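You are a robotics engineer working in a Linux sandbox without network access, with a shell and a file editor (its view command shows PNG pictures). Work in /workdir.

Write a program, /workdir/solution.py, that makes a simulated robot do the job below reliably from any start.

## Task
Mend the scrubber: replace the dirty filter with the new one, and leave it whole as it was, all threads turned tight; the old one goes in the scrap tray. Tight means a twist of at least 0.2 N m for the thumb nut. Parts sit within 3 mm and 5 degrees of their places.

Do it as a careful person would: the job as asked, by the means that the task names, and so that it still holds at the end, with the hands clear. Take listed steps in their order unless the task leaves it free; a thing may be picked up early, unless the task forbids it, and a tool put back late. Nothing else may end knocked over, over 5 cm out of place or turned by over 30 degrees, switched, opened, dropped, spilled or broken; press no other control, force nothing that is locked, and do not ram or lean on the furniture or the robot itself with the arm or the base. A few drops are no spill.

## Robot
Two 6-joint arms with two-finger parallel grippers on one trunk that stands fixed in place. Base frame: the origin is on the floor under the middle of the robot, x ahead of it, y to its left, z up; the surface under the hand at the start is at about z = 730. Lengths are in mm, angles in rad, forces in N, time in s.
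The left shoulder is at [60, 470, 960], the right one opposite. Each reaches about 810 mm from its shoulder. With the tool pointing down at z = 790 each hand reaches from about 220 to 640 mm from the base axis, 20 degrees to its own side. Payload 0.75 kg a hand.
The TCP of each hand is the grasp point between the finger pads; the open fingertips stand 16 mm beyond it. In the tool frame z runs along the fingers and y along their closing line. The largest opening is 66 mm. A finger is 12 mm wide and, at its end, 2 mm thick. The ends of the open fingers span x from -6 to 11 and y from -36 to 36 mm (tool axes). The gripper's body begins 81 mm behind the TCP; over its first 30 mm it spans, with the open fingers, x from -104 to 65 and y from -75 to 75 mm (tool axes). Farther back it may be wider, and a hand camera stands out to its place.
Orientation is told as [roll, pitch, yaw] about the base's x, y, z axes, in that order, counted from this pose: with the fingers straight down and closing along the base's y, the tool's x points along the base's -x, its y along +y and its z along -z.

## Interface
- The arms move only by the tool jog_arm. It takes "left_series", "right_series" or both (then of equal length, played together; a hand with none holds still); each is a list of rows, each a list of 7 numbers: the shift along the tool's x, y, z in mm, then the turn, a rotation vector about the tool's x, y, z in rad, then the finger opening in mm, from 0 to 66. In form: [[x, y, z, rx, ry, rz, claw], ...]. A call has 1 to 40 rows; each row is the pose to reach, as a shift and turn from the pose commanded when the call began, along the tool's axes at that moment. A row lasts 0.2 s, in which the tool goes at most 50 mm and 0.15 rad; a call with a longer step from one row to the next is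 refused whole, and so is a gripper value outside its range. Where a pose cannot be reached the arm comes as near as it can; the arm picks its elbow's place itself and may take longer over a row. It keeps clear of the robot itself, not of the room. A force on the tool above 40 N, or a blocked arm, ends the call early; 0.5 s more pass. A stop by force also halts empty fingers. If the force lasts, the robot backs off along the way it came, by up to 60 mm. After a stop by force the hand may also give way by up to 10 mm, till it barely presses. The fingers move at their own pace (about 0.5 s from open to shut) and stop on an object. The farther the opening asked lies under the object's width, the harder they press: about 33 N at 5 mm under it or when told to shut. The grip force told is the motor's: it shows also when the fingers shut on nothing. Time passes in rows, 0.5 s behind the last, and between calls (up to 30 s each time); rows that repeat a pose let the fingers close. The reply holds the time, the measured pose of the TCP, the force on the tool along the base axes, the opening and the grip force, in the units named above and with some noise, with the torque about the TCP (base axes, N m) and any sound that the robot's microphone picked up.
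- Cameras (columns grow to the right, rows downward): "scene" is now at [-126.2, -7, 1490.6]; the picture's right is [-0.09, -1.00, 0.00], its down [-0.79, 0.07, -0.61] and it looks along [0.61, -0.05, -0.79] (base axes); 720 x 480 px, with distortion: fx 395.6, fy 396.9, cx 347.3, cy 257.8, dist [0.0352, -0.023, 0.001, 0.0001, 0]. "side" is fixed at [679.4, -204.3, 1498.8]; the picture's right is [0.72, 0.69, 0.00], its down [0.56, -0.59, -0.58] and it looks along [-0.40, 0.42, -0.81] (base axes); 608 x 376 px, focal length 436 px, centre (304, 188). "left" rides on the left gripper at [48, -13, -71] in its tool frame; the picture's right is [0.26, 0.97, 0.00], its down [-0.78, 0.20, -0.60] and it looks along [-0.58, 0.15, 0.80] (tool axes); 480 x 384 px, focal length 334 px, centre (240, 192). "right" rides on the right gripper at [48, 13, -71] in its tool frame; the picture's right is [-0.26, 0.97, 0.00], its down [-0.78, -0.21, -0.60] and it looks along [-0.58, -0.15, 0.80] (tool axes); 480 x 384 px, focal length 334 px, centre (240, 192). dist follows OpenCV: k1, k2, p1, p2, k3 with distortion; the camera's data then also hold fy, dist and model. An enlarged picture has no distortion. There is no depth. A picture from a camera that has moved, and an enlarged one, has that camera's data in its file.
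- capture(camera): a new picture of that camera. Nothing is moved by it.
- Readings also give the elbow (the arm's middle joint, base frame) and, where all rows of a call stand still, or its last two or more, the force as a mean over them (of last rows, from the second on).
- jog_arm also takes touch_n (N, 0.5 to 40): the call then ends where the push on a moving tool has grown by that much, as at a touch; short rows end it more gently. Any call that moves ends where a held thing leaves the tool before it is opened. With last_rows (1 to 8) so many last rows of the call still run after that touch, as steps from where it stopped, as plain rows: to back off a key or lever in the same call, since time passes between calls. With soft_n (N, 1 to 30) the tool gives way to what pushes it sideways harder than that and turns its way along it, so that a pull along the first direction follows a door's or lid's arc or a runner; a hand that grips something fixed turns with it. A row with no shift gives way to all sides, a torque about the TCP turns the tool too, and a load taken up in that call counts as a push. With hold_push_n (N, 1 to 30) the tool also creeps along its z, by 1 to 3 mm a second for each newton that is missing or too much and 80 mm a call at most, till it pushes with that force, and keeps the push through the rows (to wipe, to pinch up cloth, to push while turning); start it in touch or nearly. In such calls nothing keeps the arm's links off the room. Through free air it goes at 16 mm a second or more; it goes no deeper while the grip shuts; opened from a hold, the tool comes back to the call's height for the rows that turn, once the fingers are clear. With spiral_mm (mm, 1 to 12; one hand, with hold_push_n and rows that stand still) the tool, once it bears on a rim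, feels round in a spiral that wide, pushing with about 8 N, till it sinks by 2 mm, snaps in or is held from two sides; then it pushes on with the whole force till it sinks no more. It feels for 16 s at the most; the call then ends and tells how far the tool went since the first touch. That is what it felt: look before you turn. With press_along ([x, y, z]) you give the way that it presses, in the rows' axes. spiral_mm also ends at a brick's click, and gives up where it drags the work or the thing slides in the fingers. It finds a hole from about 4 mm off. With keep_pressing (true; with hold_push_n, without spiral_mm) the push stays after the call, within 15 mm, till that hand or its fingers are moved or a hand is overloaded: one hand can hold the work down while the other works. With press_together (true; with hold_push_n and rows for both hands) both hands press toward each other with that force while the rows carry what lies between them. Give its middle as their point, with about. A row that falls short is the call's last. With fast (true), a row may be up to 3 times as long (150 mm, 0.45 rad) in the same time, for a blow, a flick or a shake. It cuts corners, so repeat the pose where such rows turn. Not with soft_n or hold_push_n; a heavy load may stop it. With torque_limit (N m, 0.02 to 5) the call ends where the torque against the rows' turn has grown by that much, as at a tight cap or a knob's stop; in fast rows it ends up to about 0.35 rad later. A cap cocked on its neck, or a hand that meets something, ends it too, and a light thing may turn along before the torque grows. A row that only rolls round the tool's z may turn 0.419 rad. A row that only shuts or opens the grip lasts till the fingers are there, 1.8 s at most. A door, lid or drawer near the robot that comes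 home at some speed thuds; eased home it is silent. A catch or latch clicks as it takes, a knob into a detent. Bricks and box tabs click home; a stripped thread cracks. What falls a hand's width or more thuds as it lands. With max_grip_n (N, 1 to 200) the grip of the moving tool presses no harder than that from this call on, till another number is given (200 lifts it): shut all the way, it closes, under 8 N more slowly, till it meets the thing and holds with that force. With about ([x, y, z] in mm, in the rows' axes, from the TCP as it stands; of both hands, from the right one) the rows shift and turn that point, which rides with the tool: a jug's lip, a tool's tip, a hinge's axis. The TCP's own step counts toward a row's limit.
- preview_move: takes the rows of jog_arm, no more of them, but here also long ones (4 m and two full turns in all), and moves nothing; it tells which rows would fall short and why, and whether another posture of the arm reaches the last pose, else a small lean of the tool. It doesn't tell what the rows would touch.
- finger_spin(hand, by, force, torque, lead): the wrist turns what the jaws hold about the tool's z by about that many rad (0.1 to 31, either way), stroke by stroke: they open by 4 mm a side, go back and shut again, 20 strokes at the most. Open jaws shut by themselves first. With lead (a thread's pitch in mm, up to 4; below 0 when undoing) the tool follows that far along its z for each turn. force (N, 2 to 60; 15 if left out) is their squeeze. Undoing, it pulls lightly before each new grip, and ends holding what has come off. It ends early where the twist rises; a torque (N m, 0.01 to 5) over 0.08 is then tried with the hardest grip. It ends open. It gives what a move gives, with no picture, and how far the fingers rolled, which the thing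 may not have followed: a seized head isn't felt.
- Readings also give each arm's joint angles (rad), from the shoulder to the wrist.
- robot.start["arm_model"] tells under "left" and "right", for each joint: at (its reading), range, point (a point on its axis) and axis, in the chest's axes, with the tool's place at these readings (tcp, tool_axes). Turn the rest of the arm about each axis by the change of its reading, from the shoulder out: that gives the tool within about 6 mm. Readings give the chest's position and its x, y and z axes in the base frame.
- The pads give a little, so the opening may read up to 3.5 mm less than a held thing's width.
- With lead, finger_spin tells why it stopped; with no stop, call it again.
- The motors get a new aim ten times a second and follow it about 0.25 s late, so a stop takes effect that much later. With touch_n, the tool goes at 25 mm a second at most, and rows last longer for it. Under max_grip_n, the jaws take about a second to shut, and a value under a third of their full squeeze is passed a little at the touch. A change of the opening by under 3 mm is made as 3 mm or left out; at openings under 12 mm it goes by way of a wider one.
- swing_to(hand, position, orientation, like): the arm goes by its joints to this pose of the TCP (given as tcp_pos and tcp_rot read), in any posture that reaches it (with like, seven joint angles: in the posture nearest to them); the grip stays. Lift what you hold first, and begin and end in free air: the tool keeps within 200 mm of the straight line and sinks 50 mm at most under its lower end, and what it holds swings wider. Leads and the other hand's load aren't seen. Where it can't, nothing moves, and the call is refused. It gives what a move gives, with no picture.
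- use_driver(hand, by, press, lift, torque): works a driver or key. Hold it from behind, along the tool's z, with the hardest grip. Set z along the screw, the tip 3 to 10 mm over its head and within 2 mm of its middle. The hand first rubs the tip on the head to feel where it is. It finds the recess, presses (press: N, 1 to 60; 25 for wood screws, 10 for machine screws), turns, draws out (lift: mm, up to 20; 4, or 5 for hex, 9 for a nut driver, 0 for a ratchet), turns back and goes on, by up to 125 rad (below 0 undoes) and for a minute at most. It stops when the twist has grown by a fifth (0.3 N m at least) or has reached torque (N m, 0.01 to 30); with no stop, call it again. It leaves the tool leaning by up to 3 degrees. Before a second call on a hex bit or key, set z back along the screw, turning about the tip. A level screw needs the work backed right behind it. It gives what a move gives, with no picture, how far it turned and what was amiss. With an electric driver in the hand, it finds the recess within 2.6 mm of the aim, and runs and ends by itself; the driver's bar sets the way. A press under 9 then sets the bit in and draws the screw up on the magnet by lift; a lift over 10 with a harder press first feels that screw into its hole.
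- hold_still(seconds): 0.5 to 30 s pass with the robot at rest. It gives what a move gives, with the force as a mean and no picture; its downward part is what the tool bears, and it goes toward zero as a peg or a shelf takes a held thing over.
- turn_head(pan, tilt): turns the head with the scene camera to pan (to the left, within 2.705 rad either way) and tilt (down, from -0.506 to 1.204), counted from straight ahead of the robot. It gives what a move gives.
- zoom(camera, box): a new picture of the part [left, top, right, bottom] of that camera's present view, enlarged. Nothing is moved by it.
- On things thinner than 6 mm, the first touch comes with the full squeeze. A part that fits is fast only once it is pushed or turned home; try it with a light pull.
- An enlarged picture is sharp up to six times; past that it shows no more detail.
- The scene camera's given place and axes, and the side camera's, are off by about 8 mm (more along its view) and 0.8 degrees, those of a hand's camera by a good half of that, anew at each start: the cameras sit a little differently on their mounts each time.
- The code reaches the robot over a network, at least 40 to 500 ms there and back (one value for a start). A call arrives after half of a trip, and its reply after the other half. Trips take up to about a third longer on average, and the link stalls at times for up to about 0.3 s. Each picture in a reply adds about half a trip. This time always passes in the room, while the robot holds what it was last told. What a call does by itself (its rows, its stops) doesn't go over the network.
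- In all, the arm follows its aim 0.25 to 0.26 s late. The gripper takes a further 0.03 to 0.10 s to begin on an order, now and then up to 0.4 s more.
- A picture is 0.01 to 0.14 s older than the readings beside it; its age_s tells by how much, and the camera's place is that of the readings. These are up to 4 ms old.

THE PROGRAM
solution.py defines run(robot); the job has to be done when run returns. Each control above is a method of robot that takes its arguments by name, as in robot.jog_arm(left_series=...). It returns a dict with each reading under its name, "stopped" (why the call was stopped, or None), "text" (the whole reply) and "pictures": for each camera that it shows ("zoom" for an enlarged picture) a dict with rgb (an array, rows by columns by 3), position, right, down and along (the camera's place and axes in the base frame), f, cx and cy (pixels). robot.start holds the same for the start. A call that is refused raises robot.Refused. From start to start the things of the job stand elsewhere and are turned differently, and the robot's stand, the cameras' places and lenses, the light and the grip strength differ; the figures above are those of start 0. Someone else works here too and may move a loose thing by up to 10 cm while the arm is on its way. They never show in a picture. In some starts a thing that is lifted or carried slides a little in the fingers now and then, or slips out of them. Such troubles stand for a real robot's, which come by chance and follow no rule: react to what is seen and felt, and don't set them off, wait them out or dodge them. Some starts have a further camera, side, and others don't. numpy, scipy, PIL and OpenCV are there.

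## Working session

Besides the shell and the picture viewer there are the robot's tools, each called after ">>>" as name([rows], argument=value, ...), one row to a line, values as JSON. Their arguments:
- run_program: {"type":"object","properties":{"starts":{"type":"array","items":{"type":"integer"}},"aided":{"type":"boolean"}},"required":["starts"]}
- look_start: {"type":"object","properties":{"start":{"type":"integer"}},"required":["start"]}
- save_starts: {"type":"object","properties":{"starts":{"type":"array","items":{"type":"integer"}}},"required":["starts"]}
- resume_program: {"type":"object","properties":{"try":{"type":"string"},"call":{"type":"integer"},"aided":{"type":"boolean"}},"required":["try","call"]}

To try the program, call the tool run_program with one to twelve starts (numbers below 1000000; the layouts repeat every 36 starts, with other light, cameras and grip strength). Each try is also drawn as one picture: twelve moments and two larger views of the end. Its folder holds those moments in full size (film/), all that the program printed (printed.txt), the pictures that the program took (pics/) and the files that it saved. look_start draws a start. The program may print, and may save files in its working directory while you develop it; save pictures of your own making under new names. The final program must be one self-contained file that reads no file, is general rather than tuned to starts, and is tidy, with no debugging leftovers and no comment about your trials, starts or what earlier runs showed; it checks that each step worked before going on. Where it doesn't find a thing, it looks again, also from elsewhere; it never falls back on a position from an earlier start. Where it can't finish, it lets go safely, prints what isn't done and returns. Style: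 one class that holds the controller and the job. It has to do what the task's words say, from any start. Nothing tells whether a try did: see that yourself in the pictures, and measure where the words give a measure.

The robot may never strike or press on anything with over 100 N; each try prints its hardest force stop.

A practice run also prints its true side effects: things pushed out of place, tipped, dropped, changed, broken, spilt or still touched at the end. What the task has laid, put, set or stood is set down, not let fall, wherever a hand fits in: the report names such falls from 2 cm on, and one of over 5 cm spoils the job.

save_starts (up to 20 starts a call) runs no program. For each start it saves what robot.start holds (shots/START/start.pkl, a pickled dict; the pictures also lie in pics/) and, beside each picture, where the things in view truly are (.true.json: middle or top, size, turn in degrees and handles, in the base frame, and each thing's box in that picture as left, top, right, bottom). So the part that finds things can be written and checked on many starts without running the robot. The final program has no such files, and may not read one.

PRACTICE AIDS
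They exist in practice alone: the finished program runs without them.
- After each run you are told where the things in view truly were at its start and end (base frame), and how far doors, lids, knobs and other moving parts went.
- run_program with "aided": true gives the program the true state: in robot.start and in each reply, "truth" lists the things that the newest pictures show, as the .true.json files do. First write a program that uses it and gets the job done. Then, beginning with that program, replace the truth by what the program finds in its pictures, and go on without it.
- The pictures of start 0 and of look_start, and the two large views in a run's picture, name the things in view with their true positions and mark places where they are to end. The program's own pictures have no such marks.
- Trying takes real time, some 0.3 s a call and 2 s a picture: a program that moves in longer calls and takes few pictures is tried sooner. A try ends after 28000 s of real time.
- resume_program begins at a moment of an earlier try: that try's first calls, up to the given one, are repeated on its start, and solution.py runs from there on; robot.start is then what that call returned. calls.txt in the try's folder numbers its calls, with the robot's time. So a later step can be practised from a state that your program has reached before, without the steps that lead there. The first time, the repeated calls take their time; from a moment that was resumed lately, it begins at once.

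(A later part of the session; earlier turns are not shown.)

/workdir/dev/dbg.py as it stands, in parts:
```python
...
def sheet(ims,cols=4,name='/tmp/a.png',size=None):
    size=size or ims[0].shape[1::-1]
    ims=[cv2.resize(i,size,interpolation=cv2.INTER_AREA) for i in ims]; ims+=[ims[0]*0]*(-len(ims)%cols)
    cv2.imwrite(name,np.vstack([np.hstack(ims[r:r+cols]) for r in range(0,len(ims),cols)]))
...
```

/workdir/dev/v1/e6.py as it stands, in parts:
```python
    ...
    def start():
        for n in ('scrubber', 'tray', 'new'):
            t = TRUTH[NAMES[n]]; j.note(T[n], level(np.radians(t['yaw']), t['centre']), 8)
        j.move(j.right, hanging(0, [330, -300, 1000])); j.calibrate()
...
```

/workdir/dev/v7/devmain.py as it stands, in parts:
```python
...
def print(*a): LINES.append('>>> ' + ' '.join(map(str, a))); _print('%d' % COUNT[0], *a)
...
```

```bash
cd /workdir/dev; cat eye.py
```

```text
    # The eyes

    def mount(self, arm, state=None):
        return nudged(arm.mount, (self.state if state is None else state)[arm.index + 6:arm.index + 12])

    def eye(self, arm, q, state):
        return self.forward(arm, q + state[arm.index:arm.index + 6])[0] @ self.mount(arm, state)

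    def masked(self, picture, *clouds):
        """A copy of the picture without the parts that these clouds of points (camera's frame) cover."""
        mask = np.zeros(picture['rgb'].shape[:2], np.uint8)
        for cloud in clouds:
            cv2.fillConvexPoly(mask, cv2.convexHull(pixels(picture, cloud).astype(np.int32)), 1)
        mask = cv2.dilate(mask, np.ones((7, 7), np.uint8)) > 0
        return {**picture, 'mask': mask | picture.get('mask', False), 'field': None}

    def snap(self, arm):
        """A picture of a hand's camera, with the joint readings at it and the fingers masked."""
        picture = dict(self.call('capture', camera=arm.hand)['pictures'][arm.hand])
        picture['q'] = self.joints_for(arm, camera_of(picture) @ inv(arm.told_mount), arm.q, 0.002)
        picture['eye'] = self.eye(arm, picture['q'], self.state)
        fingers = [np.vstack([finger_corners(self.read(arm, 'finger_gap'), side, back) for back in (0, 60)]) for side in (-1, 1)]
        return self.masked(picture, *(apply(inv(arm.mount), finger) for finger in fingers))

    def past_load(self, arm, picture):
        return self.masked(picture, apply(inv(self.mount(arm)) @ arm.held, skin(arm.load))) if arm.load else picture

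    def overview(self, camera, plane, half_sides):
        """An enlarged picture of a level area, from the scene camera or the side camera."""
        whole = self.scene if camera == 'scene' else self.robot.start['pictures'][camera]
        corners = np.array([(x * half_sides[0], y * half_sides[1], z) for x in (-1, 1) for y in (-1, 1) for z in (0, 60)])
        uv = np.clip(pixels(whole, apply(inv(camera_of(whole)) @ plane, corners)), 0, whole['rgb'].shape[1::-1])
        box = [int(edge) for edge in (*uv.min(0), *uv.max(0))]
        picture = dict(self.call('zoom', camera=camera, box=box)['pictures']['zoom'])
        picture['eye'] = shift(*self.camera_shifts.get(camera, ())) @ camera_of(picture)
        return picture

    def view(self, arm, pose, height, swing=0.0):
        """Brings a hand's camera to look at a place, from the side of the arm's shoulder but for the swing."""
        self.rest(self.right if arm is self.left else self.left)
        way = pose[:2, 3] - arm.points[0, :2]
        yaw, back = np.arctan2(way[1], way[0]) + swing, max(30, np.linalg.norm(way) - 560)
        self.travel(arm, hanging(yaw, (*pose[:2, 3] - back * np.array([np.cos(yaw), np.sin(yaw)]), self.state[26] + height)))

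    def shape_of(self, thing):
        if thing is not self.scrubber:
            return thing.shape
        solids, marks, z = list(thing.shape['solids']), thing.shape['marks'], self.stack_top([])
        for layer in self.layers:
            solids += [(*solid[:4], solid[4] + z, solid[5] + z) for solid in layer.shape['solids']]
            marks, z = [(*layer.window, layer.height + z)], z + layer.height
        for nut in self.nuts:
            if nut.stud:
                solids += [(nut.stud, *solid[1:4], solid[4] + z + nut.rise, solid[5] + z + nut.rise) for solid in nut.shape['solids']]
                marks = marks + [(nut.stud, *mark[1:4], mark[4] + z + nut.rise) for mark in nut.shape['marks']]
        solids += [(*disc(3, x), z, STUD_TOP - 1) for x in (-STUD, STUD) if x not in [nut.stud for nut in self.nuts]]
        return dict(solids=solids, marks=marks)

    def stack_top(self, layers):
        return self.scrubber.shape['solids'][-1][5] + sum(layer.height for layer in layers)

    def on_stack(self, x=0.0, z=0.0):
        return self.scrubber.pose @ shift(x, 0, self.stack_top(self.layers) + z)

    def note_scrubber(self, state):
        self.state, self.scrubber.pose = state, level(state[27], state[24:27])

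    def sight(self, arm, picture=None):
        """Finds the scrubber as it should be, and learns its place and the arm's errors; tells whether it was there."""
        picture = self.past_load(arm, picture or self.snap(arm))
        drift, stretched = np.zeros(len(self.state)), abs(arm.q - arm.sighted)[1:3].max()
        drift[arm.index:arm.index + 6], drift[24:] = 0.0006 + 0.01 * stretched * np.array([0, 1, 1, 0, 0.5, 0]), (0.5, 0.5, 0, 0.005)
        arm.sighted = arm.q
        self.doubt += np.diag(drift ** 2)

        def expected(state):
            return inv(self.eye(arm, picture['q'], state)) @ level(state[27], state[24:27])

        def slopes(state):
            pose = expected(state)
            return np.array([misfit(expected(state + 1e-4 * unit), pose) for unit in np.eye(len(state))]).T / 1e-4

        guess, slope = expected(self.state), slopes(self.state)
        axes = np.kron(np.eye(2), guess[:3, :3])
        spread = np.sqrt(np.diag(axes.T @ slope @ self.doubt @ slope.T @ axes)) + np.repeat([1.5, 0.008], 3)
        if spread[:2].max() > 15 and self.fan in self.layers:
            guess[:3, 3] = coloured_spots(picture, guess, (130, 130), self.scrubber, 1)[0][1][:3, 3]
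            spread = np.minimum(spread, (8, 8, 14, 1, 1, 1))
        fit = locate(picture, guess, self.shape_of(self.scrubber), spread, self.scrubber.share + 0.15)
        noise = 4 * inv(fit.firmness + np.eye(6) * 1e-3) + np.diag(np.repeat([0.3, 0.003], 3) ** 2)
        state = self.state
        for _ in range(3):
            slope = slopes(state)
            error, weight = misfit(fit.pose, expected(state)) + slope @ (state - self.state), inv(slope @ self.doubt @ slope.T + noise)
            gain = self.doubt @ slope.T @ weight
            state = self.state + gain @ error
        self.surprise = error @ weight @ error
        if fit.share < self.scrubber.share or self.surprise > 50:
            return False
        self.doubt -= gain @ slope @ self.doubt
        self.note_scrubber(state)
        return True

    def stance(self, arm, picture):
        """How well the scrubber is seen and its pose, which may be off its seat."""
        fit = locate(self.past_load(arm, picture), inv(picture['eye']) @ self.scrubber.pose, self.shape_of(self.scrubber),
                     (5, 5, 5, 0.06, 0.05, 0.08), 0.72)
        return fit.share, picture['eye'] @ fit.pose

    def sight_again(self):
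        """Looks at the scrubber from other sides, ready to find it shifted or off its seat; tells whether it is as it should be."""
        arm = self.left
        for swing in (0, 1.2, -1.2) * 2:
            self.view(arm, self.scrubber.pose, 150, swing)
            picture = self.snap(arm)
            share, pose = self.stance(arm, picture)
            if share > 0.55 and (tilt_of(pose) > 0.045 or pose[2, 3] > self.state[26] + 4.5):
                self.reseat(pose)
            elif self.sight(arm, picture):
                return True
            else:
                self.doubt[24:, 24:] += np.diag([3, 3, 0, 0.03]) ** 2
        return False

    def look(self, arm, thing, spread):
        """Finds a loose thing near its noted pose with a hand's camera; tells whether it was there."""
        picture = self.snap(arm)
        if thing is self.tray and self.old.pose is not None:
            picture = self.masked(picture, apply(inv(picture['eye']) @ self.old.pose, skin(self.old)))
        guess, spread = inv(picture['eye']) @ thing.pose, (*spread[:5], 0.001 if thing.round else spread[5])
        fit = locate(picture, guess, thing.shape, spread, thing.share + 0.1)
        thing.lost = (fit.share < thing.share or np.square(misfit(inv(guess) @ fit.pose, np.eye(4)) / spread)[:5].sum() > 22
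                      or thing is not self.tray and not has_colour(picture, fit.pose, thing))
        if not thing.lost:
            pose = picture['eye'] @ fit.pose
            thing.pose = level(yaw_of(pose), pose[:3, 3]) if tilt_of(pose) < 0.04 else pose
            if thing.round and abs(pose[2, 3] - self.state[26]) < 5 and not self.in_tray(pose, 0):
                thing.pose = at_height(thing, thing.pose, picture['eye'], (pose[2, 3] + 2 * self.state[26]) / 3)
        return not thing.lost

    def check_hold(self, arm, picture=None, depth_doubt=3):
        """Measures how the hand holds its load; tells whether the load could be made out."""
        picture, thing = picture or self.snap(arm), arm.load
        for slack in (1, 3):
            spread = np.array((2, 1, depth_doubt, 0.02, 0.06, 0.001) if thing.round else (4, 1.2, depth_doubt, 0.03, 0.06, 0.03))
            fit = locate(picture, inv(self.mount(arm)) @ arm.held, thing.shape, spread * (slack, 1, slack, 1, slack, 1))
            if fit.share > thing.share:
                arm.held = self.mount(arm) @ fit.pose
                return True
        self.grip(arm, 0)
        return False

    def nut_rise(self, nut):
        """How far the nut on its stud is seen to stand over the fan, or None."""
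        picture = self.snap(self.left)
        self.sight(self.left, picture)
        seat = inv(picture['eye']) @ self.on_stack(nut.stud)
        fit = locate(picture, seat @ shift(z=nut.rise), nut.shape, (0.8, 0.8, 2.5, 0.01, 0.01, 0.001))
        return (inv(seat) @ fit.pose)[2, 3] if fit.share > nut.share else None

    def spots(self, picture, thing, plane, half_sides):
        """Poses on a level area where the picture seems to show the thing, the likeliest first."""
        eye, found = picture['eye'], []
        for other in self.things:
            if other not in (thing, self.tray) and other.pose is not None and not other.lost and thing is not self.scrubber:
                for *rim, low, top in self.shape_of(other)['solids']:
                    cloud = apply(other.pose, np.vstack([ring(*rim, z, 8.0)[:, :3] for z in (low, top)]))
                    if cloud[:, 2].max() > plane[2, 3] + 6:
                        picture = self.masked(picture, apply(inv(eye), cloud))
        for score, pose in coloured_spots(picture, inv(eye) @ plane, half_sides, thing):
            if score > 0.12:
                fit = locate(picture, pose, self.shape_of(thing), (4, 4, 1, 0.005, 0.005, 0.001 if thing.round else 0.08))
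                found.append(SimpleNamespace(pose=level(yaw_of(eye @ fit.pose), (eye @ fit.pose)[:3, 3]), merit=score * fit.share))
        for spot in found:
            if thing.pose is not None and np.cos(yaw_of(spot.pose) - yaw_of(thing.pose)) < 0:
                spot.pose = spot.pose @ level(np.pi)
        return sorted(found, key=lambda spot: -spot.merit)

    def find_scrubber(self):
        """Finds the scrubber on the table, and learns the errors of both arms by it."""
        area, doubt = (shift(430, 40, self.state[26]), (250, 400)), self.doubt.copy()
        for camera, pan in (('scene', 0.05), ('side', 0.05), ('scene', 0.45), ('scene', -0.35)):
            if camera not in self.robot.start['pictures']:
                continue
            self.call('turn_head', pan=pan, tilt=0.95)
            self.scene = self.call('capture', camera='scene')['pictures']['scene']
            for spot in self.spots(self.overview(camera, *area), self.scrubber, *area):
                if spot.merit < 0.13:
                    continue
                self.doubt = doubt.copy()
                self.note_scrubber(np.r_[np.zeros(24), spot.pose[:2, 3], area[0][2, 3], wrapped(yaw_of(spot.pose) + np.pi / 2, np.pi) - np.pi / 2])
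                if self.survey(self.left, (1.8, 190), (0.3, 150), (-1.3, 140)) >= 2:
                    if self.survey(self.right, (0.4, 200), (-0.3, 170)) < 2:
                        self.survey(self.right, (1.0, 170), (0, 220))
                    return
                self.rest(self.left)
        raise RuntimeError('the scrubber was not found')

    def tune_cameras(self):
        """Learns by the scrubber how far off the fixed cameras are."""
        for camera, picture in self.overviews():
            for spot in self.spots(picture, self.scrubber, *self.board())[:1]:
                if np.linalg.norm(off := (self.scrubber.pose - spot.pose)[:3, 3]) < 45:
                    self.camera_shifts[camera] = off

    def survey(self, arm, *views):
        """Sights the scrubber from several sides and heights; tells how often it was seen."""
        seen = 0
        for swing, height in views:
            self.view(arm, self.scrubber.pose, height, swing)
            seen += self.sight(arm)
        return seen

    def board(self):
        """The middle and the half sides of the part of the board that lies before the leaflet."""
        return self.scrubber.pose @ shift(y=-45), (240, 190)

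    def glance(self, *things):
        """Notes where the scene camera now sees these things; those that it does not see keep their places."""
        picture = self.overview('scene', *self.board())
        for thing in things:
            spots = self.spots(picture, thing, *self.board())
            if spots and spots[0].merit > 0.17:
                thing.pose, thing.lost = spots[0].pose, False

    def overviews(self):
        """The fixed cameras and their pictures of the board, with the hands out of the way."""
        for arm in self.arms:
            self.rest(arm)
        for camera in ('scene', 'side'):
            if camera in self.robot.start['pictures']:
                yield camera, self.overview(camera, *self.board())

    def outlooks(self):
        """Pictures of the board, from the fixed cameras first and then from the hands."""
        yield from [picture for _, picture in self.overviews()]
        for x, y in ((0, 0), (-130, 40), (-130, -110), (0, -120), (130, -110), (130, 40)):
            place = self.scrubber.pose @ shift(x, y)
            self.view(self.nearest_arm(place), place, 180)
            yield self.snap(self.nearest_arm(place))

    def nearest_arm(self, pose):
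        left, right = (np.linalg.norm(pose[:2, 3] - arm.points[0, :2]) for arm in self.arms)
        return self.left if left < max(right, 620) else self.right

    def search_stack(self, thing):
        """Looks for a lost thing on the studs and on top of the stack; tells whether it was there."""
        arm, tips = self.left, STUD_TOP - self.stack_top(self.layers)
        self.view(arm, self.scrubber.pose, 160)
        if thing.round:
            poses = [self.on_stack(x, THREAD) for x in (-STUD, STUD) if x not in [nut.stud for nut in self.nuts]]
            poses += [spot.pose for spot in self.spots(self.snap(arm), thing, self.on_stack(), (50, 32))[:2]]
        else:
            poses = [self.on_stack(z=z) for z in (0, tips)]
        for spread in (NEAR, ASKEW):
            for pose in poses:
                thing.pose = pose
                if self.confirm(arm, thing, spread, 160):
                    x, y, z = (inv(self.on_stack()) @ thing.pose)[:3, 3]
                    if z < -3:
                        thing.lost = True
                        continue
                    if thing.round and np.hypot(abs(x) - STUD, y) < 4 and z < THREAD + 1.5:
                        thing.pose, thing.stud, thing.rise = None, int(np.sign(x)) * STUD, THREAD if z > THREAD - 1.5 else max(z - 1, 0)
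                    elif not thing.round and np.hypot(x, y) < 4 and z < 4:
                        thing.pose = None
                        self.layers.append(thing)
                    return True
        return False

    def confirm(self, arm, thing, spread, height):
        """Whether a thing is seen near its noted pose from two sides."""
        self.view(arm, thing.pose, height)
        if self.look(arm, thing, spread):
            self.view(arm, thing.pose, height, 1.0)
            self.look(arm, thing, NEAR)
        return not thing.lost

    def search(self, thing):
        """Finds a thing that is not where it was noted."""
        last = thing.pose
        if last is not None and last[2, 3] > self.state[26] + 20 and np.linalg.norm(last[:2, 3] - self.state[24:26]) < 90:
            if self.search_stack(thing):
                return
        for picture in self.outlooks():
            for spot in self.spots(picture, thing, *self.board())[:2]:
                for spread in (FAR, ASKEW):
                    thing.pose = spot.pose
                    if self.confirm(self.nearest_arm(spot.pose), thing, spread, 110):
                        return
        raise RuntimeError(f'the {thing.name} was not found')
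```

```bash
cd /workdir/dev; cat see.py; cat cat.py; cat devmain.py; cat mk.sh tr.sh dbg.py ed.py
```

```text
from types import SimpleNamespace

import cv2
import numpy as np
from scipy.optimize import lsq_linear
from scipy.spatial.transform import Rotation


def turn(vector):
    return Rotation.from_rotvec(vector).as_matrix()


def turn_of(matrix):
    return Rotation.from_matrix(matrix).as_rotvec()


def frame(rotation=np.eye(3), position=(0, 0, 0)):
    pose = np.eye(4)
    pose[:3, :3], pose[:3, 3] = rotation, position
    return pose


def apply(pose, points):
    return np.asarray(points) @ pose[:3, :3].T + pose[:3, 3]


inv = np.linalg.inv


def level(yaw, position=(0, 0, 0)):
    return frame(turn([0, 0, yaw]), position)


def shift(x=0.0, y=0.0, z=0.0):
    return frame(position=(x, y, z))


def hanging(yaw, position=(0, 0, 0)):
    """A pose of the tool with the fingers straight down."""
    return frame(turn([0, 0, yaw]) @ np.diag([-1.0, 1.0, -1.0]), position)


def yaw_of(pose):
    return np.arctan2(-pose[0, 1], pose[1, 1])


def tilt_of(pose):
    return np.arccos(np.clip(pose[2, 2], -1, 1))


def wrapped(angle, period=2 * np.pi):
    return (angle + period / 2) % period - period / 2


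def misfit(goal, pose):
    """The shift and the turn that lead from the pose to the goal."""
    return np.r_[goal[:3, 3] - pose[:3, 3], turn_of(goal[:3, :3] @ pose[:3, :3].T)]


def nudged(pose, step):
    return frame(turn(step[3:]) @ pose[:3, :3], pose[:3, 3] + step[:3])


def camera_of(picture):
    axes = np.array([picture['right'], picture['down'], picture['along']]).T
    return frame(Rotation.from_matrix(axes).as_matrix(), picture['position'])


def pixels(picture, points):
    """Pixel indices of points given in the camera's frame."""
    flat = points[..., :2] / np.maximum(points[..., 2:], 1.0)
    return flat * picture['f'] + (picture['cx'] - 0.5, picture['cy'] - 0.5)


def ring(x, a, b, r, z, step=2.0):
    """Points and tangents round a level, rounded rectangle of half sides a, b (a circle if a = b = r)."""
    rows = []
    for k in range(4):
        u, v = (b, a) if k % 2 else (a, b)
        n, m = int(2 * (v - r) / step), max(int(1.6 * r / step), 4 if r == a else 2)
        side = [(u, (v - r) * ((2 * i + 1) / n - 1), 0, 1) for i in range(n)]
        bend = [(u - r + r * np.cos(t), v - r + r * np.sin(t), -np.sin(t), np.cos(t))
                for t in (np.arange(m) + 0.5) * np.pi / 2 / m]
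        rows += [((px + 1j * py) * 1j ** k + x, (tx + 1j * ty) * 1j ** k) for px, py, tx, ty in side + bend]
    p, t = np.array(rows).T
    return np.c_[p.real, p.imag, np.full(len(p), z), t.real, t.imag, np.zeros(len(p))]


def hidden(solids, points, eye):
    """Which points lie behind one of the solids as seen from the eye."""
    ray = eye - points
    ray /= np.linalg.norm(ray, axis=1)[:, None]
    q = points[:, None] + np.r_[0.6, 1.2, 2:30:1.5, 30:120:3][:, None] * ray[:, None]
    out = np.zeros(len(points), bool)
    for x, a, b, r, z0, z1 in solids:
        out |= ((beyond(q, x, a, b, r) < -0.1) & (q[..., 2] > z0 - 0.01) & (q[..., 2] < z1 - 0.01)).any(1)
    return out


def outline(shape, eye):
    """The edges of a shape that show from the eye: rows of a point and its tangent."""
    levels = {s[:4] + (z,) for s in shape['solids'] for z in s[4:]} | set(shape['marks'])
    parts = [ring(*level) for level in sorted(levels)]
    for x, a, b, r, z0, z1 in shape['solids']:
        rim = ring(x, a, b, r, z0, 0.25)
        facing = (eye[0] - rim[:, 0]) * rim[:, 4] - (eye[1] - rim[:, 1]) * rim[:, 3] > 0
        for p in rim[facing != np.roll(facing, 1)]:
            parts += [[[p[0], p[1], z, 0, 0, 1]] for z in np.arange(z0 + 1, z1 - 0.5, 2)]
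    edges = np.vstack(parts)
    return edges[~hidden(shape['solids'], edges[:, :3], eye)]


def in_view(picture, uv, margin=3):
    """Which pixels lie in the picture and are not masked."""
    h, w = picture['rgb'].shape[:2]
    inside = (uv[..., 0] > margin) & (uv[..., 0] < w - 1 - margin) & (uv[..., 1] > margin) & (uv[..., 1] < h - 1 - margin)
    if 'mask' in picture:
        inside &= ~picture['mask'][np.clip(uv[..., 1], 0, h - 1).astype(int), np.clip(uv[..., 0], 0, w - 1).astype(int)]
    return inside


def edge_gaps(picture, pose, edges, reach):
    """How far the picture's edges lie from the drawn ones, and how that changes with the pose."""
    if 'soft' not in picture:
        picture['soft'] = cv2.GaussianBlur(picture['rgb'].astype(np.float32), (0, 0), 0.7)
    points = apply(pose, edges[:, :3])
    uv = pixels(picture, points)
    along = pixels(picture, points + 0.1 * edges[:, 3:] @ pose[:3, :3].T) - uv
    along /= np.linalg.norm(along, axis=1)[:, None] + 1e-9
    normal = along[:, ::-1] * (1, -1)
    steps = np.arange(-reach - 1.5, reach + 1.6, 0.5)
    line = uv[:, None] + steps[:, None] * normal[:, None]
    profile = sum(cv2.remap(picture['soft'], (line + k * along[:, None]).astype(np.float32), None, cv2.INTER_LINEAR,
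                            borderMode=cv2.BORDER_REPLICATE) for k in (-1.2, 0, 1.2)) / 3
    slope, steps = np.linalg.norm(profile[:, 2:] - profile[:, :-2], axis=2), steps[1:-1]
    a, b, c = slope[:, :-2], slope[:, 1:-1], slope[:, 2:]
    merit = np.sqrt(b) * np.exp(-0.5 * (steps[1:-1] / (0.8 * reach)) ** 2) * ((b >= a) & (b >= c))
    i, k = np.arange(len(uv)), merit.argmax(1)
    a, b, c = a[i, k], b[i, k], c[i, k]
    gap = steps[k + 1] + 0.25 * (a - c) / np.minimum(a - 2 * b + c, -1e-6)
    seen = in_view(picture, uv)
    weight = seen * (merit[i, k] > 0) * np.clip((b - 2.5) / 6, 0, 1)
    grad = np.c_[normal, -(normal * points[:, :2]).sum(1) / points[:, 2]] * picture['f'] / points[:, 2:]
    return np.where(weight > 0, gap, 0), weight, np.c_[grad, np.cross(points - pose[:3, 3], grad)], seen


def refine(picture, pose, edges, guess, spread, reaches=(6, 4, 3, 2, 2, 1.5)):
    """Fits a pose (camera's frame) to the picture's edges; spread holds the doubts of the guess in its own axes."""
    axes = np.kron(np.eye(2), guess[:3, :3])
    stiff = axes / np.square(spread) @ axes.T
    for reach in reaches:
        gap, weight, slope, seen = edge_gaps(picture, pose, edges, reach)
        step, noise = np.zeros(6), max(0.45, reach / 3.5)
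        for _ in range(6):
            w = weight / (1 + ((gap - slope @ step) / (1.5 * noise)) ** 2) ** 2 / (2 * noise) ** 2
            firmness = slope.T @ (slope * w[:, None])
            step = np.linalg.solve(firmness + stiff, slope.T @ (w * gap) - stiff @ misfit(pose, guess))
        pose = nudged(pose, step)
    good = weight * np.exp(-((gap - slope @ step) / 0.8) ** 2)
    return SimpleNamespace(pose=pose, share=good.sum() / max(seen.sum(), 0.3 * len(seen)), good=good, edges=edges,
                           firmness=firmness)


def edge_field(picture, blur):
    """Local edge direction as a doubled angle, nearly independent of contrast."""
    if picture.get('field') is None:
        image = cv2.GaussianBlur(np.sqrt(picture['rgb'].astype(np.float32) + 10), (0, 0), 1.0)
        g = cv2.Sobel(image, -1, 1, 0) + 1j * cv2.Sobel(image, -1, 0, 1)
        field = (g * g).sum(2) / ((abs(g) ** 2).sum(2) + 6.0)
        if 'mask' in picture:
            field[picture['mask']] = 0
        picture['field'] = np.dstack([field.real, field.imag]).astype(np.float32)
    return cv2.GaussianBlur(picture['field'], (0, 0), blur)


def rate(picture, field, rotations, positions, edges):
    """How well the edges agree with the picture for each of many poses (camera's frame)."""
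    scores, (f, cx, cy) = [], (float(picture[key]) for key in ('f', 'cx', 'cy'))
    points, tangents = edges[:, :3].T.astype(np.float32), edges[:, 3:].T.astype(np.float32)
    for i in range(0, len(positions), 4000):
        turned = rotations[i:i + 4000].astype(np.float32)
        p, t = turned @ points + positions[i:i + 4000, :, None].astype(np.float32), turned @ tangents
        x, y = p[:, 0] / p[:, 2], p[:, 1] / p[:, 2]
        dx, dy = t[:, 0] - x * t[:, 2], t[:, 1] - y * t[:, 2]
        seen = cv2.remap(field, x * f + (cx - 0.5), y * f + (cy - 0.5), cv2.INTER_LINEAR)
        scores.append(((seen[..., 0] * (dy * dy - dx * dx) - seen[..., 1] * 2 * dx * dy) / (dx * dx + dy * dy + 1e-6)).mean(1))
    return np.concatenate(scores)


def anneal(picture, pose, edges, spread, seed, count=1200):
    """Random search round a pose; spread holds the doubts along the thing's axes and about them, through its middle."""
    rng, spread = np.random.default_rng(seed), np.array(spread, float)
    scale = picture['f'] / np.linalg.norm(pose[:3, 3])
    edges, middle = edges[::max(1, len(edges) // 130)], edges[:, :3].mean(0)
    offsets = rng.normal(size=(3 * count, 6)) * spread
    jitter = max(spread[:3].max() * scale / 2.5, 2.5)
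    share = 0.4
    while True:
        rotations = pose[:3, :3] @ turn(offsets[:, 3:])
        positions = apply(pose, offsets[:, :3] + middle) - rotations @ middle
        score = rate(picture, edge_field(picture, jitter), rotations, positions, edges)
        score -= 0.006 * score.max() * np.square(offsets / spread).sum(1)
        best = np.argsort(-score)[:count // 15]
        if jitter < 1.5:
            return [frame(rotations[i], positions[i]) for i in best[:12:4]]
        kept = offsets[rng.choice(best, count)]
        offsets = kept + 0.35 * (offsets[rng.choice(best, count)] - offsets[rng.choice(best, count)]) + rng.normal(size=(count, 6)) * spread * share * 0.3
        jitter, share = jitter * 0.8, share * 0.8


def locate(picture, guess, shape, spread, enough=0.0):
    """The pose of a shape in the camera's frame, searched for round a guess, and anew while too few edges agree."""
    def fit_from(pose, *reaches):
        return refine(picture, pose, outline(shape, inv(pose)[:3, 3]), guess, spread, *reaches)

    best = fit_from(guess)
    for seed in range(6):
        pose, doubts = (best.pose, np.minimum(spread, 5)) if seed % 2 else (guess, spread)
        starts = anneal(picture, pose, outline(shape, inv(pose)[:3, 3]), doubts, seed)
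        best = max(best, *map(fit_from, starts), key=lambda fit: fit.share)
        if best.share > enough:
            break
    return fit_from(best.pose, (3, 2, 1.5))


def beyond(points, x, a, b, r):
    """How far points lie outside a rounded rectangle, seen from above (below zero inside)."""
    u, v = abs(points[..., 0] - x) - a + r, abs(points[..., 1]) - b + r
    return np.hypot(np.maximum(u, 0), np.maximum(v, 0)) + np.minimum(np.maximum(u, v), 0) - r


def grid(a, b, step):
    """Level points round the origin, out to the half sides a and b."""
    x, y = np.meshgrid(np.arange(-(a // step), a // step + 1) * step, np.arange(-(b // step), b // step + 1) * step)
    return np.dstack([x, y, 0 * x])


def likeness(tones, tone, slack):
    return np.exp(-0.5 * np.square((tones - tone) / slack).sum(-1))


def tones_on(picture, plane, half_sides):
    """Points on a plane (camera's frame), their tones counted from that of the wood, and which of them are in view."""
    points = grid(*half_sides, 2.0)
    uv = pixels(picture, apply(plane, points)).astype(np.float32)
    soft = cv2.GaussianBlur(picture['rgb'], (0, 0), 0.6 * picture['f'] / np.linalg.norm(plane[:3, 3]))
    logs, seen = np.log(cv2.remap(soft, uv, None, cv2.INTER_LINEAR) + 12.0), in_view(picture, uv)
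    tones, wood = np.dstack([logs.mean(2), logs[..., 0] - logs[..., 1], logs[..., 1] - logs[..., 2]]), np.array(WOOD)
    for _ in range(3):
        weight = likeness(tones, wood, (0.4, 0.1, 0.1)) * seen + 1e-12
        wood = (tones * weight[..., None]).sum((0, 1)) / weight.sum()
    return points, tones - wood, seen


def has_colour(picture, pose, thing):
    """Whether the top of a thing at this pose (camera's frame) shows about its own tint."""
    points, tones, seen = tones_on(picture, pose @ shift(z=thing.height), (130, 130))
    face = seen & (beyond(points, *thing.face) < -1.5) & (beyond(points, *thing.window) > 2)
    return face.any() and abs(np.median(tones[face, 2]) - thing.tone[2]) < 0.55


def coloured_spots(picture, plane, half_sides, thing, count=4):
    """Poses on a plane (camera's frame) where the picture has the colour and the pattern of the thing's top, with scores."""
    points, tones, seen = tones_on(picture, plane @ shift(z=thing.height), half_sides)
    like = likeness(tones, thing.tone, (0.4, 0.17, 0.22)) * seen
    bare = np.maximum(like, likeness(tones, 0, (0.3, 0.1, 0.1)))

    def mean_over(patch, image=like):
        return cv2.filter2D(image.astype(np.float32), -1, patch / max(patch.sum(), 1), borderType=cv2.BORDER_CONSTANT)

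    yaws, scores = np.arange(1 if thing.round else 18) * np.pi / 18, []
    for yaw in yaws:
        near = apply(level(-yaw), grid(thing.face[1] * 1.4 + 10, thing.face[1] * 1.4 + 10, 2.0))
        face, window = beyond(near, *thing.face), beyond(near, *thing.window)
        ends = [(face < -1) & (window > 1) & (side * near[..., 0] >= 0) for side in (-1, 1)]
        ends = [mean_over(end) / np.maximum(mean_over(end, seen), 0.6) for end in ends]
        scores.append(np.minimum(*ends) * (1 - mean_over(window < -2, bare)) * (1 - 0.7 * mean_over((face > 2) & (face < 10))))
    best, turns, spots = np.max(scores, 0), np.argmax(scores, 0), []
    for _ in range(count):
        at = np.unravel_index(best.argmax(), best.shape)
        spots.append((best[at], plane @ level(yaws[turns[at]], points[at])))
        best[np.linalg.norm(points - points[at], axis=2) < thing.width] = 0
    return spots


TABLE = 730
STUD, STUD_TOP = 36, 92
PITCH, THREAD = 1.0, 6.0
BRACKETS = (0, 68, 50, 1)
WOOD = (4.6, 0.25, 0.26)
NEAR, FAR, ASKEW = (3, 3, 3, 0.02, 0.02, 0.04), (10, 10, 5, 0.03, 0.03, 0.1), (12, 12, 10, 0.25, 0.2, 0.15)
DABS = np.r_[0, 1.3 * np.exp(2j * np.pi * np.array([0, 3, 1, 4, 2, 5]) / 6), 2.6 * np.exp(2j * np.pi * np.arange(0, 30, 3) / 10)]
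STROKE, LIGHT = 2.75, 10
CENTRED, DEEP = 1.1, 2.8  # where a nut is gripped along the tool's x: near the wrist's axis, or well within the pads
FIRM, TIGHT = 0.15, 0.2 + 0.045  # N m, with the friction of the last joint


def disc(r, x=0):
    return x, r, r, r


def catalogue():
    """The things of the job, each with its origin in the middle of its underside.

    An outline (x, a, b, r) is a rounded rectangle. A shape has solids (an outline between two heights) and marks (an
    outline at one height). A tone is a brightness and two tints, as logarithms and counted from the board's wood.
    A wish is the place, counted from the scrubber, where a thing is best set aside.
    """
    def thing(name, face, window, height, tone, solids, marks, share=0.5, depth=0, wish=None):
        return SimpleNamespace(name=name, face=face, window=window, height=height, tone=tone, share=share, depth=depth,
                               shape=dict(solids=solids, marks=marks), width=2 * face[2], round=face[1] == face[2],
                               wish=wish, pose=None, lost=False, stud=None, rise=0.0)

    def slab(name, window, height, depth, tone, wish):
        marks = [(*mark, height) for mark in (window, disc(3.5, -STUD), disc(3.5, STUD))]
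        return thing(name, block, window, height, tone, [(*block, 0, height)], marks, 0.5, depth, wish)

    def nut(name, wish):
        return thing(name, disc(12.5), disc(2), 13, (-0.25, 0.03, 0.76), [(*disc(12.5), 4, 13)], [(*disc(3.3), 13)], 0.3, 7.5, wish)

    block, pane, rim, orange = (0, 46, 27, 4), (0, 27, 23, 0.5), (0, 67, 51, 8), (0.04, 0.25, 0.76)
    slots = [(x, 2, 21, 0.5, 28) for x in range(-24, 25, 8)]
    return (thing('scrubber', block, disc(23), 84, orange, [(0, 56, 38, 4, 0, 4), (*block, 4, 28)], slots, 0.45),
            thing('scrap tray', rim, disc(1), 24, (-0.28, 1.0, -0.17), [(*rim, 0, 24)], [], 0.4),
            slab('dirty filter', pane, 18, 12, (0, -0.04, 0.08), (45, -135)),
            slab('new filter', pane, 18, 12, (0.8, -0.24, -0.24), (45, -135)),
            slab('cartridge', pane, 22, 14, (0, -0.24, -0.23), (-98, -112)),
            slab('fan', disc(23), 16, 10.5, orange, (-180, -112)),
            nut('left nut', (-30, -135)), nut('right nut', (-30, -90)))


def at_height(thing, pose, eye, z):
    """The pose moved along the eye's line of sight to this height: a small thing's size tells its distance badly."""
    ray = apply(pose, (0, 0, thing.height)) - eye[:3, 3]
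    return shift(*ray * (z - pose[2, 3]) / ray[2]) @ pose


def skin(thing):
    """Points round the bottom and the top of a thing."""
    return np.vstack([ring(*thing.face, z, 8.0)[:, :3] for z in (0, thing.height)])


import pickle, os, time, traceback
np.set_printoptions(precision=1, suppress=True, linewidth=200)
NAMES = {'air scrubber base': 'base', 'scrap tray': 'tray', 'scrubber fan': 'fan', 'carbon cartridge': 'cart', 'dirty filter': 'old', 'filter': 'new', 'thumb nut': 'nut'}
LOG, TRUTH, COUNT, LASTFIT, SHOWN, LINES = [], {}, [0], [None], {}, []
_locate, _print = locate, print
def print(*a): LINES.append('>>> ' + ' '.join(map(str, a))); _print('%d' % COUNT[0], *a)
def locate(picture, guess, shape, spread, *a):
    fit = _locate(picture, guess, shape, spread, *a)
    LASTFIT[0] = fit; fit.off = misfit(inv(guess) @ fit.pose, np.eye(4)) * [1, 1, 1, 57.3, 57.3, 57.3]; fit.id = len([1 for l in LOG if l[0] == 'fit'])
    LOG.append(('fit', dict(fit=vars(fit), guess=guess, shape=shape, spread=spread, call=COUNT[0], pic={k: (np.packbits(v) if k == 'mask' else v) for k, v in picture.items() if k not in ('soft', 'field', 'rgb')}), {}))
    return fit
def fs():
    f = LASTFIT[0]; return '#%d %.2f %s' % (f.id, f.share, f.off)
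def ps(p): return '%s y%.0f t%.1f' % (p[:3, 3], np.degrees(yaw_of(p)), np.degrees(tilt_of(p)))
D = [1, 1, 1, 57.3, 57.3, 57.3]
class Dev(Job):
    depth = 0
    def say(self, *a): LINES.append(' '.join(map(str, ('%d t%.0f' % (COUNT[0], self.reply['time']), *a))))
    def call(self, name, **arguments):
        reply = super().call(name, **arguments); COUNT[0] += 1
        LOG.append((name, arguments, {k: v for k, v in reply.items() if k != 'pictures'}))
        if reply.get('stopped'): self.say('STOP', reply['stopped'].replace('stopped in ', '').replace('the force on the tool changed by as much as was asked', 'touch').split('; the commanded')[0][:150])
        for w in ('thud', 'crack', 'click'):
            if w in reply.get('text', ''): self.say('SOUND', w)
        if reply.get('truth'): self.truths(reply['truth'])
        if self.reply['time'] > CAP: raise SystemError('cap')
        return reply
    def truths(self, truth):
        out = []
        for n, short in NAMES.items():
            now = [(*map(int, t['centre']), int(t['yaw']), int(t['tilt'])) for t in truth if t['name'] == n]
            new = [v for v in now if not any(abs(np.subtract(v, w)).max() <= 1 for w in SHOWN.get(n, []))]
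            if new: out.append('%s %s' % (short, ' '.join(','.join(map(str, v)) for v in new))); SHOWN[n] = now if len(now) > 1 or short != 'nut' else (SHOWN.get(n, []) + now)[-2:]
        if out: self.say('   TRUE', '; '.join(out))
    def sight(self, arm, *a, **k):
        r = super().sight(arm, *a, **k)
        self.say('sight', arm.hand, r, fs(), 's%.0f' % self.surprise, self.state[24:27], '%.1f' % np.degrees(self.state[27]), np.round(self.bias(arm) * 1e3).astype(int), (inv(self.on_stack()) @ self.load_pose(arm))[:3, 3] if arm.load else ''); return r
    def look(self, arm, thing, *a, **k):
        r = super().look(arm, thing, *a, **k); self.say('look', arm.hand, thing.name, r, fs(), ps(thing.pose)); return r
    def check_hold(self, arm, *a, **k):
        r = super().check_hold(arm, *a, **k); off = self.hold_for(arm.load) @ arm.held
        self.say('hold', arm.load.name, r, fs(), misfit(off, np.eye(4)) * D); return r
    def nut_rise(self, nut):
        r = super().nut_rise(nut); self.say('rise', r if r is None else round(r, 2), 'exp %.2f' % nut.rise, fs()); return r
    def spots(self, picture, thing, *a):
        r = super().spots(picture, thing, *a); self.say('spots', thing.name, '; '.join('%.2f %s' % (s.merit, ps(s.pose)) for s in r)); return r
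    def plan_grasp(self, thing):
        r = super().plan_grasp(thing); self.say('plan', thing.name, r[0].hand, r[1], r[2][:3, 3], ps(thing.pose)); return r
    def free_place(self, arm, *a):
        r = super().free_place(arm, *a); self.say('place', arm.load.name, ps(r)); return r
    def settle(self, arm, goal, *a, **k):
        n = COUNT[0]; self.depth += 1
        try: r = super().settle(arm, goal, *a, **k)
        finally: self.depth -= 1
        if COUNT[0] > n: self.say('settle', COUNT[0] - n, r, misfit(goal, self.tool(arm)) * D)
        return r
    def move(self, arm, *goals, **k):
        r = super().move(arm, *goals, **k)
        if not self.depth and k.get('pace', 22) < 7: self.say('move', 'press' * k.get('pressing', 0), self.tool(arm)[:3, 3], misfit(goals[-1], self.tool(arm)) * D, self.read(arm, 'wrist_force'))
        return r
    def lift(self, arm, z):
        n = COUNT[0]; super().lift(arm, z); self.say('lift', COUNT[0] - n, '%.1f' % (self.tool(arm)[2, 3] - z))
    def wrench(self, nut):
        r = super().wrench(nut); self.say('wrench %.3f' % r); return r
    def dab(self, arm, goal, *a):
        super().dab(arm, goal, *a); self.say('dab', misfit(goal, self.tool(arm)) * D, self.read(arm, 'wrist_force'), 'h %.1f' % self.height_on_studs(arm))
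    def play_rows(self, arm, aims, **k):
        r = super().play_rows(arm, aims, **k)
        if all(abs(a[:3, 3]).max() < 1e-9 for a in aims) and arm.gap < 20: self.say('roll', 'J7 %.3f' % arm.q[5], 'gap', self.read(arm, 'finger_gap'), self.read(arm, 'grasp_force'), 'F', self.read(arm, 'wrist_force'), 'M', self.read(arm, 'moment')[2], self.tool(arm)[:3, 3])
        return r
    def steps(self):
        out = []
        for i, (name, step) in list(enumerate(super().steps()))[FIRST:LAST + 1]:
            def wrapped_step(i=i, name=name, step=step):
                self.say('=====', i, name)
                pickle.dump((COUNT[0], {k: v for k, v in vars(self).items() if k != 'robot'}), open('ck_%d_%d.pkl' % (i, COUNT[0]), 'wb'))
                return step()
            out.append((name, wrapped_step))
        return out
def run(robot):
    if RESUME:
        j = Dev.__new__(Dev); COUNT[0], d = pickle.load(open(RESUME, 'rb')); vars(j).update(d); j.robot = robot
    else:
        j = Dev(robot); j.truths(robot.start.get('truth', []))
    try: j.run()
    except Exception: print(traceback.format_exc())
    finally:
        print('t', j.reply['time'], 'cpu %.0f' % time.process_time())
        pickle.dump(LOG, open('log.pkl', 'wb')); open('trace.txt', 'w').write('\n'.join(LINES) + '\n')
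#!/bin/bash
cd /workdir/dev; cat see.py cat.py ctl.py eye.py job.py > lib.py; cat lib.py devmain.py $1 > ../solution.py; python -c "import ast;ast.parse(open('../solution.py').read())"
#!/bin/bash
# tr.sh run from to : trace lines between call numbers
awk -v a=$2 -v b=$3 '{ if ($1 ~ /^[0-9]+$/) c=$1; if (c>=a && c<=b) print }' /workdir/runs/$1*/trace.txt | sed 's/  */ /g; s/\[ /[/g; s/ \]/]/g' | cut -c1-${4:-170}
from lib import *
import pickle,glob
np.set_printoptions(precision=2,suppress=True,linewidth=200)
def draw(p,pose,edges,good=None,sc=1,im=None,gam=0.7):
    if im is None: im=cv2.resize(np.uint8(255*(p['rgb'][...,::-1]/255.)**gam),None,fx=sc,fy=sc,interpolation=cv2.INTER_CUBIC)
    for i,q in enumerate(pixels(p,apply(pose,edges[:,:3]))):
        if abs(q).max()<5000: cv2.circle(im,tuple(int(v) for v in np.round((q+.5)*sc-.5)),1,(0,255,0) if good is None or len(good)!=len(edges) or good[i]>.5 else (255,0,255),-1)
    return im
def rectify(p,pose,z=0,s=8,a=56,b=36,gam=0.7):
    X,Y=np.meshgrid(np.arange(-a,a,1/s),np.arange(b,-b,-1/s))
    u=pixels(p,apply(pose,np.stack([X,Y,z+0*X],-1))).astype(np.float32)
    return np.uint8(255*(cv2.remap(np.ascontiguousarray(p['rgb'][...,::-1]),u,None,cv2.INTER_CUBIC)/255.)**gam)
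def sheet(ims,cols=4,name='/tmp/a.png',size=None):
    size=size or ims[0].shape[1::-1]
    ims=[cv2.resize(i,size,interpolation=cv2.INTER_AREA) for i in ims]; ims+=[ims[0]*0]*(-len(ims)%cols)
    cv2.imwrite(name,np.vstack([np.hstack(ims[r:r+cols]) for r in range(0,len(ims),cols)]))
def log(run): return pickle.load(open(glob.glob('/workdir/runs/%s*/log.pkl'%run)[0],'rb'))
def fits(run): return [l[1] for l in log(run) if l[0]=='fit']
def show(run,ids,cols=3,sc=1.3,name='/tmp/a.png'):
    F=fits(run); ims=[]
    for i in ids:
        f=F[i]; im=draw(withrgb(run,f),f['fit']['pose'],f['fit']['edges'],f['fit']['good'],sc); cv2.putText(im,'#%d %.2f'%(i,f['fit']['share']),(5,20),0,.7,(0,255,255),2); ims.append(im)
    sheet(ims,cols,name)
import functools,os
@functools.lru_cache(None)
def picmap(run):
    d=glob.glob('/workdir/runs/%s*'%run)[0]
    files=sorted([g for g in glob.glob(d+'/pics/*.png') if not os.path.basename(g).startswith('000')],key=lambda g:int(os.path.basename(g).split('_')[0]))
    L=[l for l in log(run) if l[0]!='fit']
    first=min([l[1]['call'] for l in log(run) if l[0]=='fit' ][:1])
    calls=[i+1 for i,l in enumerate(L) if l[0] in('capture','zoom')]
    off=first-[c for c in calls][0] if first>20 else 0
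    return [c+off for c in calls],files[-len(calls):]
def withrgb(run,f):
    calls,files=picmap(run)
    g=[files[max(i for i,c in enumerate(calls) if c<=f['call'])]]
    p=dict(f['pic'],rgb=np.ascontiguousarray(cv2.imread(g[0])[...,::-1]))
    if 'mask' in p: p['mask']=np.unpackbits(p['mask'])[:p['rgb'].shape[0]*p['rgb'].shape[1]].reshape(p['rgb'].shape[:2])>0
    return p
def crop(run,ids,sc=4,half=75,cols=3,name='/tmp/a.png'):
    F=fits(run); ims=[]
    for i in ids:
        f=F[i]; p=withrgb(run,f); im=draw(p,f['fit']['pose'],f['fit']['edges'],f['fit']['good'],sc)
        c=(pixels(p,apply(f['fit']['pose'],[0,0,8]))*sc).astype(int); h=half*sc
        im=cv2.copyMakeBorder(im,h,h,h,h,0)[c[1]:c[1]+2*h,c[0]:c[0]+2*h].copy()
        cv2.putText(im,'#%d %.2f'%(i,f['fit']['share']),(5,20),0,.7,(0,255,255),2); ims.append(im)
    sheet(ims,cols,name)
if __name__=='__main__':
    import sys; ids=[int(a) for a in sys.argv[2:]]; show(sys.argv[1],ids,3 if len(ids)>4 else 2,1.2 if len(ids)>4 else 1.6)
def sub(f,a,b,n=1):
    s=open(f).read(); assert s.count(a)==n,(f,a,s.count(a)); open(f,'w').write(s.replace(a,b))
def between(f,a,b,new):
    s=open(f).read(); i=s.index(a); j=s.index(b,i) if b else len(s); open(f,'w').write(s[:i]+new+s[j:])
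```

```bash
cd /workdir/dev; ls ../runs | tail -14; ls ../runs/022_start110; tail -40 ../runs/022_start110/trace.txt | cut -c1-200; python -c "
import pickle
d=pickle.load(open('../shots/0/start.pkl','rb')) if __import__('os').path.exists('../shots/0/start.pkl') else None
print(d and d.keys())"; ls ../shots | head -50
```

```text
021_start135
021_start140
022_start110
022_start113
022_start114
022_start123
022_start124
022_start129
022_start130
022_start131
022_start137
022_start138
022_start139
022_start141
calls.txt
ck_0_0.pkl
ck_1_19.pkl
ck_2_136.pkl
ck_3_249.pkl
ck_4_269.pkl
ck_5_289.pkl
ck_6_313.pkl
ck_7_336.pkl
ck_8_365.pkl
ck_9_386.pkl
ck_9_393.pkl
film
film.png
log.pkl
pics
printed.txt
solution.py
trace.txt
365 t550 plan fan left 0 [ 3.   0.  21.8] [271.4 258.1 739.3] y90 t0.0
367 t558 look left fan True #110 0.77 [-0.2 -0.4  0.   0.4  0.1 -0.2] [271.8 258.  739.3] y89 t0.0
368 t560 settle 1 True [-0.7  0.9 -0.7  0.1  0.3  0.3]
369 t560 look left fan True #111 0.76 [-0.1 -0.1  0.1 -0.  -0.1 -0. ] [271.9 257.9 739.3] y89 t0.0
370 t562 move  [271.6 261.1 762.3] [ 0.3 -0.2 -0.1 -0.2 -0.2  0.1] [1.0, -1.3, 1.7]
371 t564 roll J7 2.302 gap 53.1 33.2 F [0.0, -1.3, 7.5] M 0.02 [271.6 261.3 762.2]
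372 t565    TRUE fan 267,262,765,90,0
372 t565 move  [272.2 260.8 780. ] [-0.6  0.4 -2.8  0.4  0.3 -0.2] [2.1, -3.3, -3.7]
373 t565 hold fan True #112 0.68 [-0.3  0.5 -0.4  0.2 -0.1 -0.1] [-0.7  0.  -1.4  0.   0.1 -0. ]
374 t573    TRUE fan 378,89,850,-90,2
375 t573 hold fan True #113 0.77 [ 0.5 -0.1 -0.   0.1  0.9  0.3] [-0.2 -0.1 -1.4  0.1  1.   0.3]
376 t574    TRUE fan 381,83,849,-90,2
376 t574 settle 1 True [-0.5  1.3 -1.3  0.3  0.4  0.1]
378 t576    TRUE fan 380,85,847,-90,2
379 t577 settle 2 True [-0.2  0.1  1.6  0.2  0.  -0.1]
380 t579    TRUE fan 378,87,827,-90,1
380 t579 dab [ 0.9 -0.8 12.3 -0.5 -0.4 -0.1] [0.3, -0.6, 1.8] h 11.7
381 t582    TRUE fan 379,86,815,-90,0
381 t582 move press [382.8  77.1 829.9] [-1.   1.3 -7.8  0.2  0.3 -0. ] [0.6, 0.4, 17.3]
382 t582 hold fan True #114 0.74 [-0.1  0.1 -0.1 -0.1  0.7 -0.2] [-0.3 -0.  -1.5 -0.   1.7  0.1]
386 t585 sight left True #115 0.75 [-1.1 -0.5  0.2 -0.1  0.6 -0.1] s2 [383.3  79.6 738.8] -90.5 [ -2   0  -1  35 -39  34] 
386 t585 ===== 9 tighten the left nut
386 t585 plan left nut left 0 [ 1.1  0.  21.8] [246.8 113.4 739.2] y-0 t0.0
388 t591 look left left nut True #116 0.67 [ 2.5 -2.7 -2.2 -0.3  0.5 -0. ] [248.8 110.6 738.2] y-0 t0.0
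389 t593    TRUE nut 203,188,745,-29,0
390 t594 settle 2 True [-0.   0.4  1.5  0.1  0.  -0. ]
391 t594 look left left nut False #117 0.00 [ 0.  0.  0. -0.  0.  0.] [248.8 110.6 738.2] y-0 t0.0
>>> Trying again: the left nut is no longer where it was.
393 t598 move  [250.  110.7 825.6] [ 0.1 -0.5 -1.4  0.2 -0.1  0.3] [-1.0, 1.1, -2.2]
393 t598 ===== 9 tighten the left nut
396 t602 spots left nut 
396 t602 spots left nut 
398 t606 spots left nut 
400 t608 spots left nut 
402 t610 spots left nut 
404 t612 spots left nut 
406 t614 spots left nut 
409 t623 spots left nut 
>>> Stopped because the left nut was not found. Not done: tighten the left nut; tighten the right nut; check the work.
>>> t 626.5 cpu 32
dict_keys(['stopped', 'text', 'time', 'left_tcp_pos', 'left_tcp_rot', 'left_wrist_force', 'left_moment', 'left_finger_gap', 'left_grasp_force', 'left_joint angles', 'left_elbow', 'right_tcp_pos', 'right_tcp_rot', 'right_wrist_force', 'right_moment', 'right_finger_gap', 'right_grasp_force', 'right_joint angles', 'right_elbow', 'chest position', 'chest axes', 'head pan, tilt', 'pictures', 'arm_model'])
0
1
10
11
12
13
14
15
16
17
18
19
2
20
21
22
23
24
25
26
27
28
29
3
30
31
32
33
34
35
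4
5
6
7
8
9
```

```bash
cd /workdir/dev; ls ../runs/022_start110/pics | tail -14; python -c "
from dbg import *
import glob,os
fs=sorted([g for g in glob.glob('/workdir/runs/022_start110/pics/*.png')],key=lambda g:int(os.path.basename(g).split('_')[0]))[-9:]
print(fs)
sheet([cv2.imread(g) for g in fs],3,size=(560,420))
"
```

```text
443_zoom.json
443_zoom.png
446_left.json
446_left.png
448_left.json
448_left.png
450_left.json
450_left.png
452_left.json
452_left.png
454_left.json
454_left.png
457_right.json
457_right.png
['/workdir/runs/022_start110/pics/438_left.png', '/workdir/runs/022_start110/pics/442_zoom.png', '/workdir/runs/022_start110/pics/443_zoom.png', '/workdir/runs/022_start110/pics/446_left.png', '/workdir/runs/022_start110/pics/448_left.png', '/workdir/runs/022_start110/pics/450_left.png', '/workdir/runs/022_start110/pics/452_left.png', '/workdir/runs/022_start110/pics/454_left.png', '/workdir/runs/022_start110/pics/457_right.png']
```

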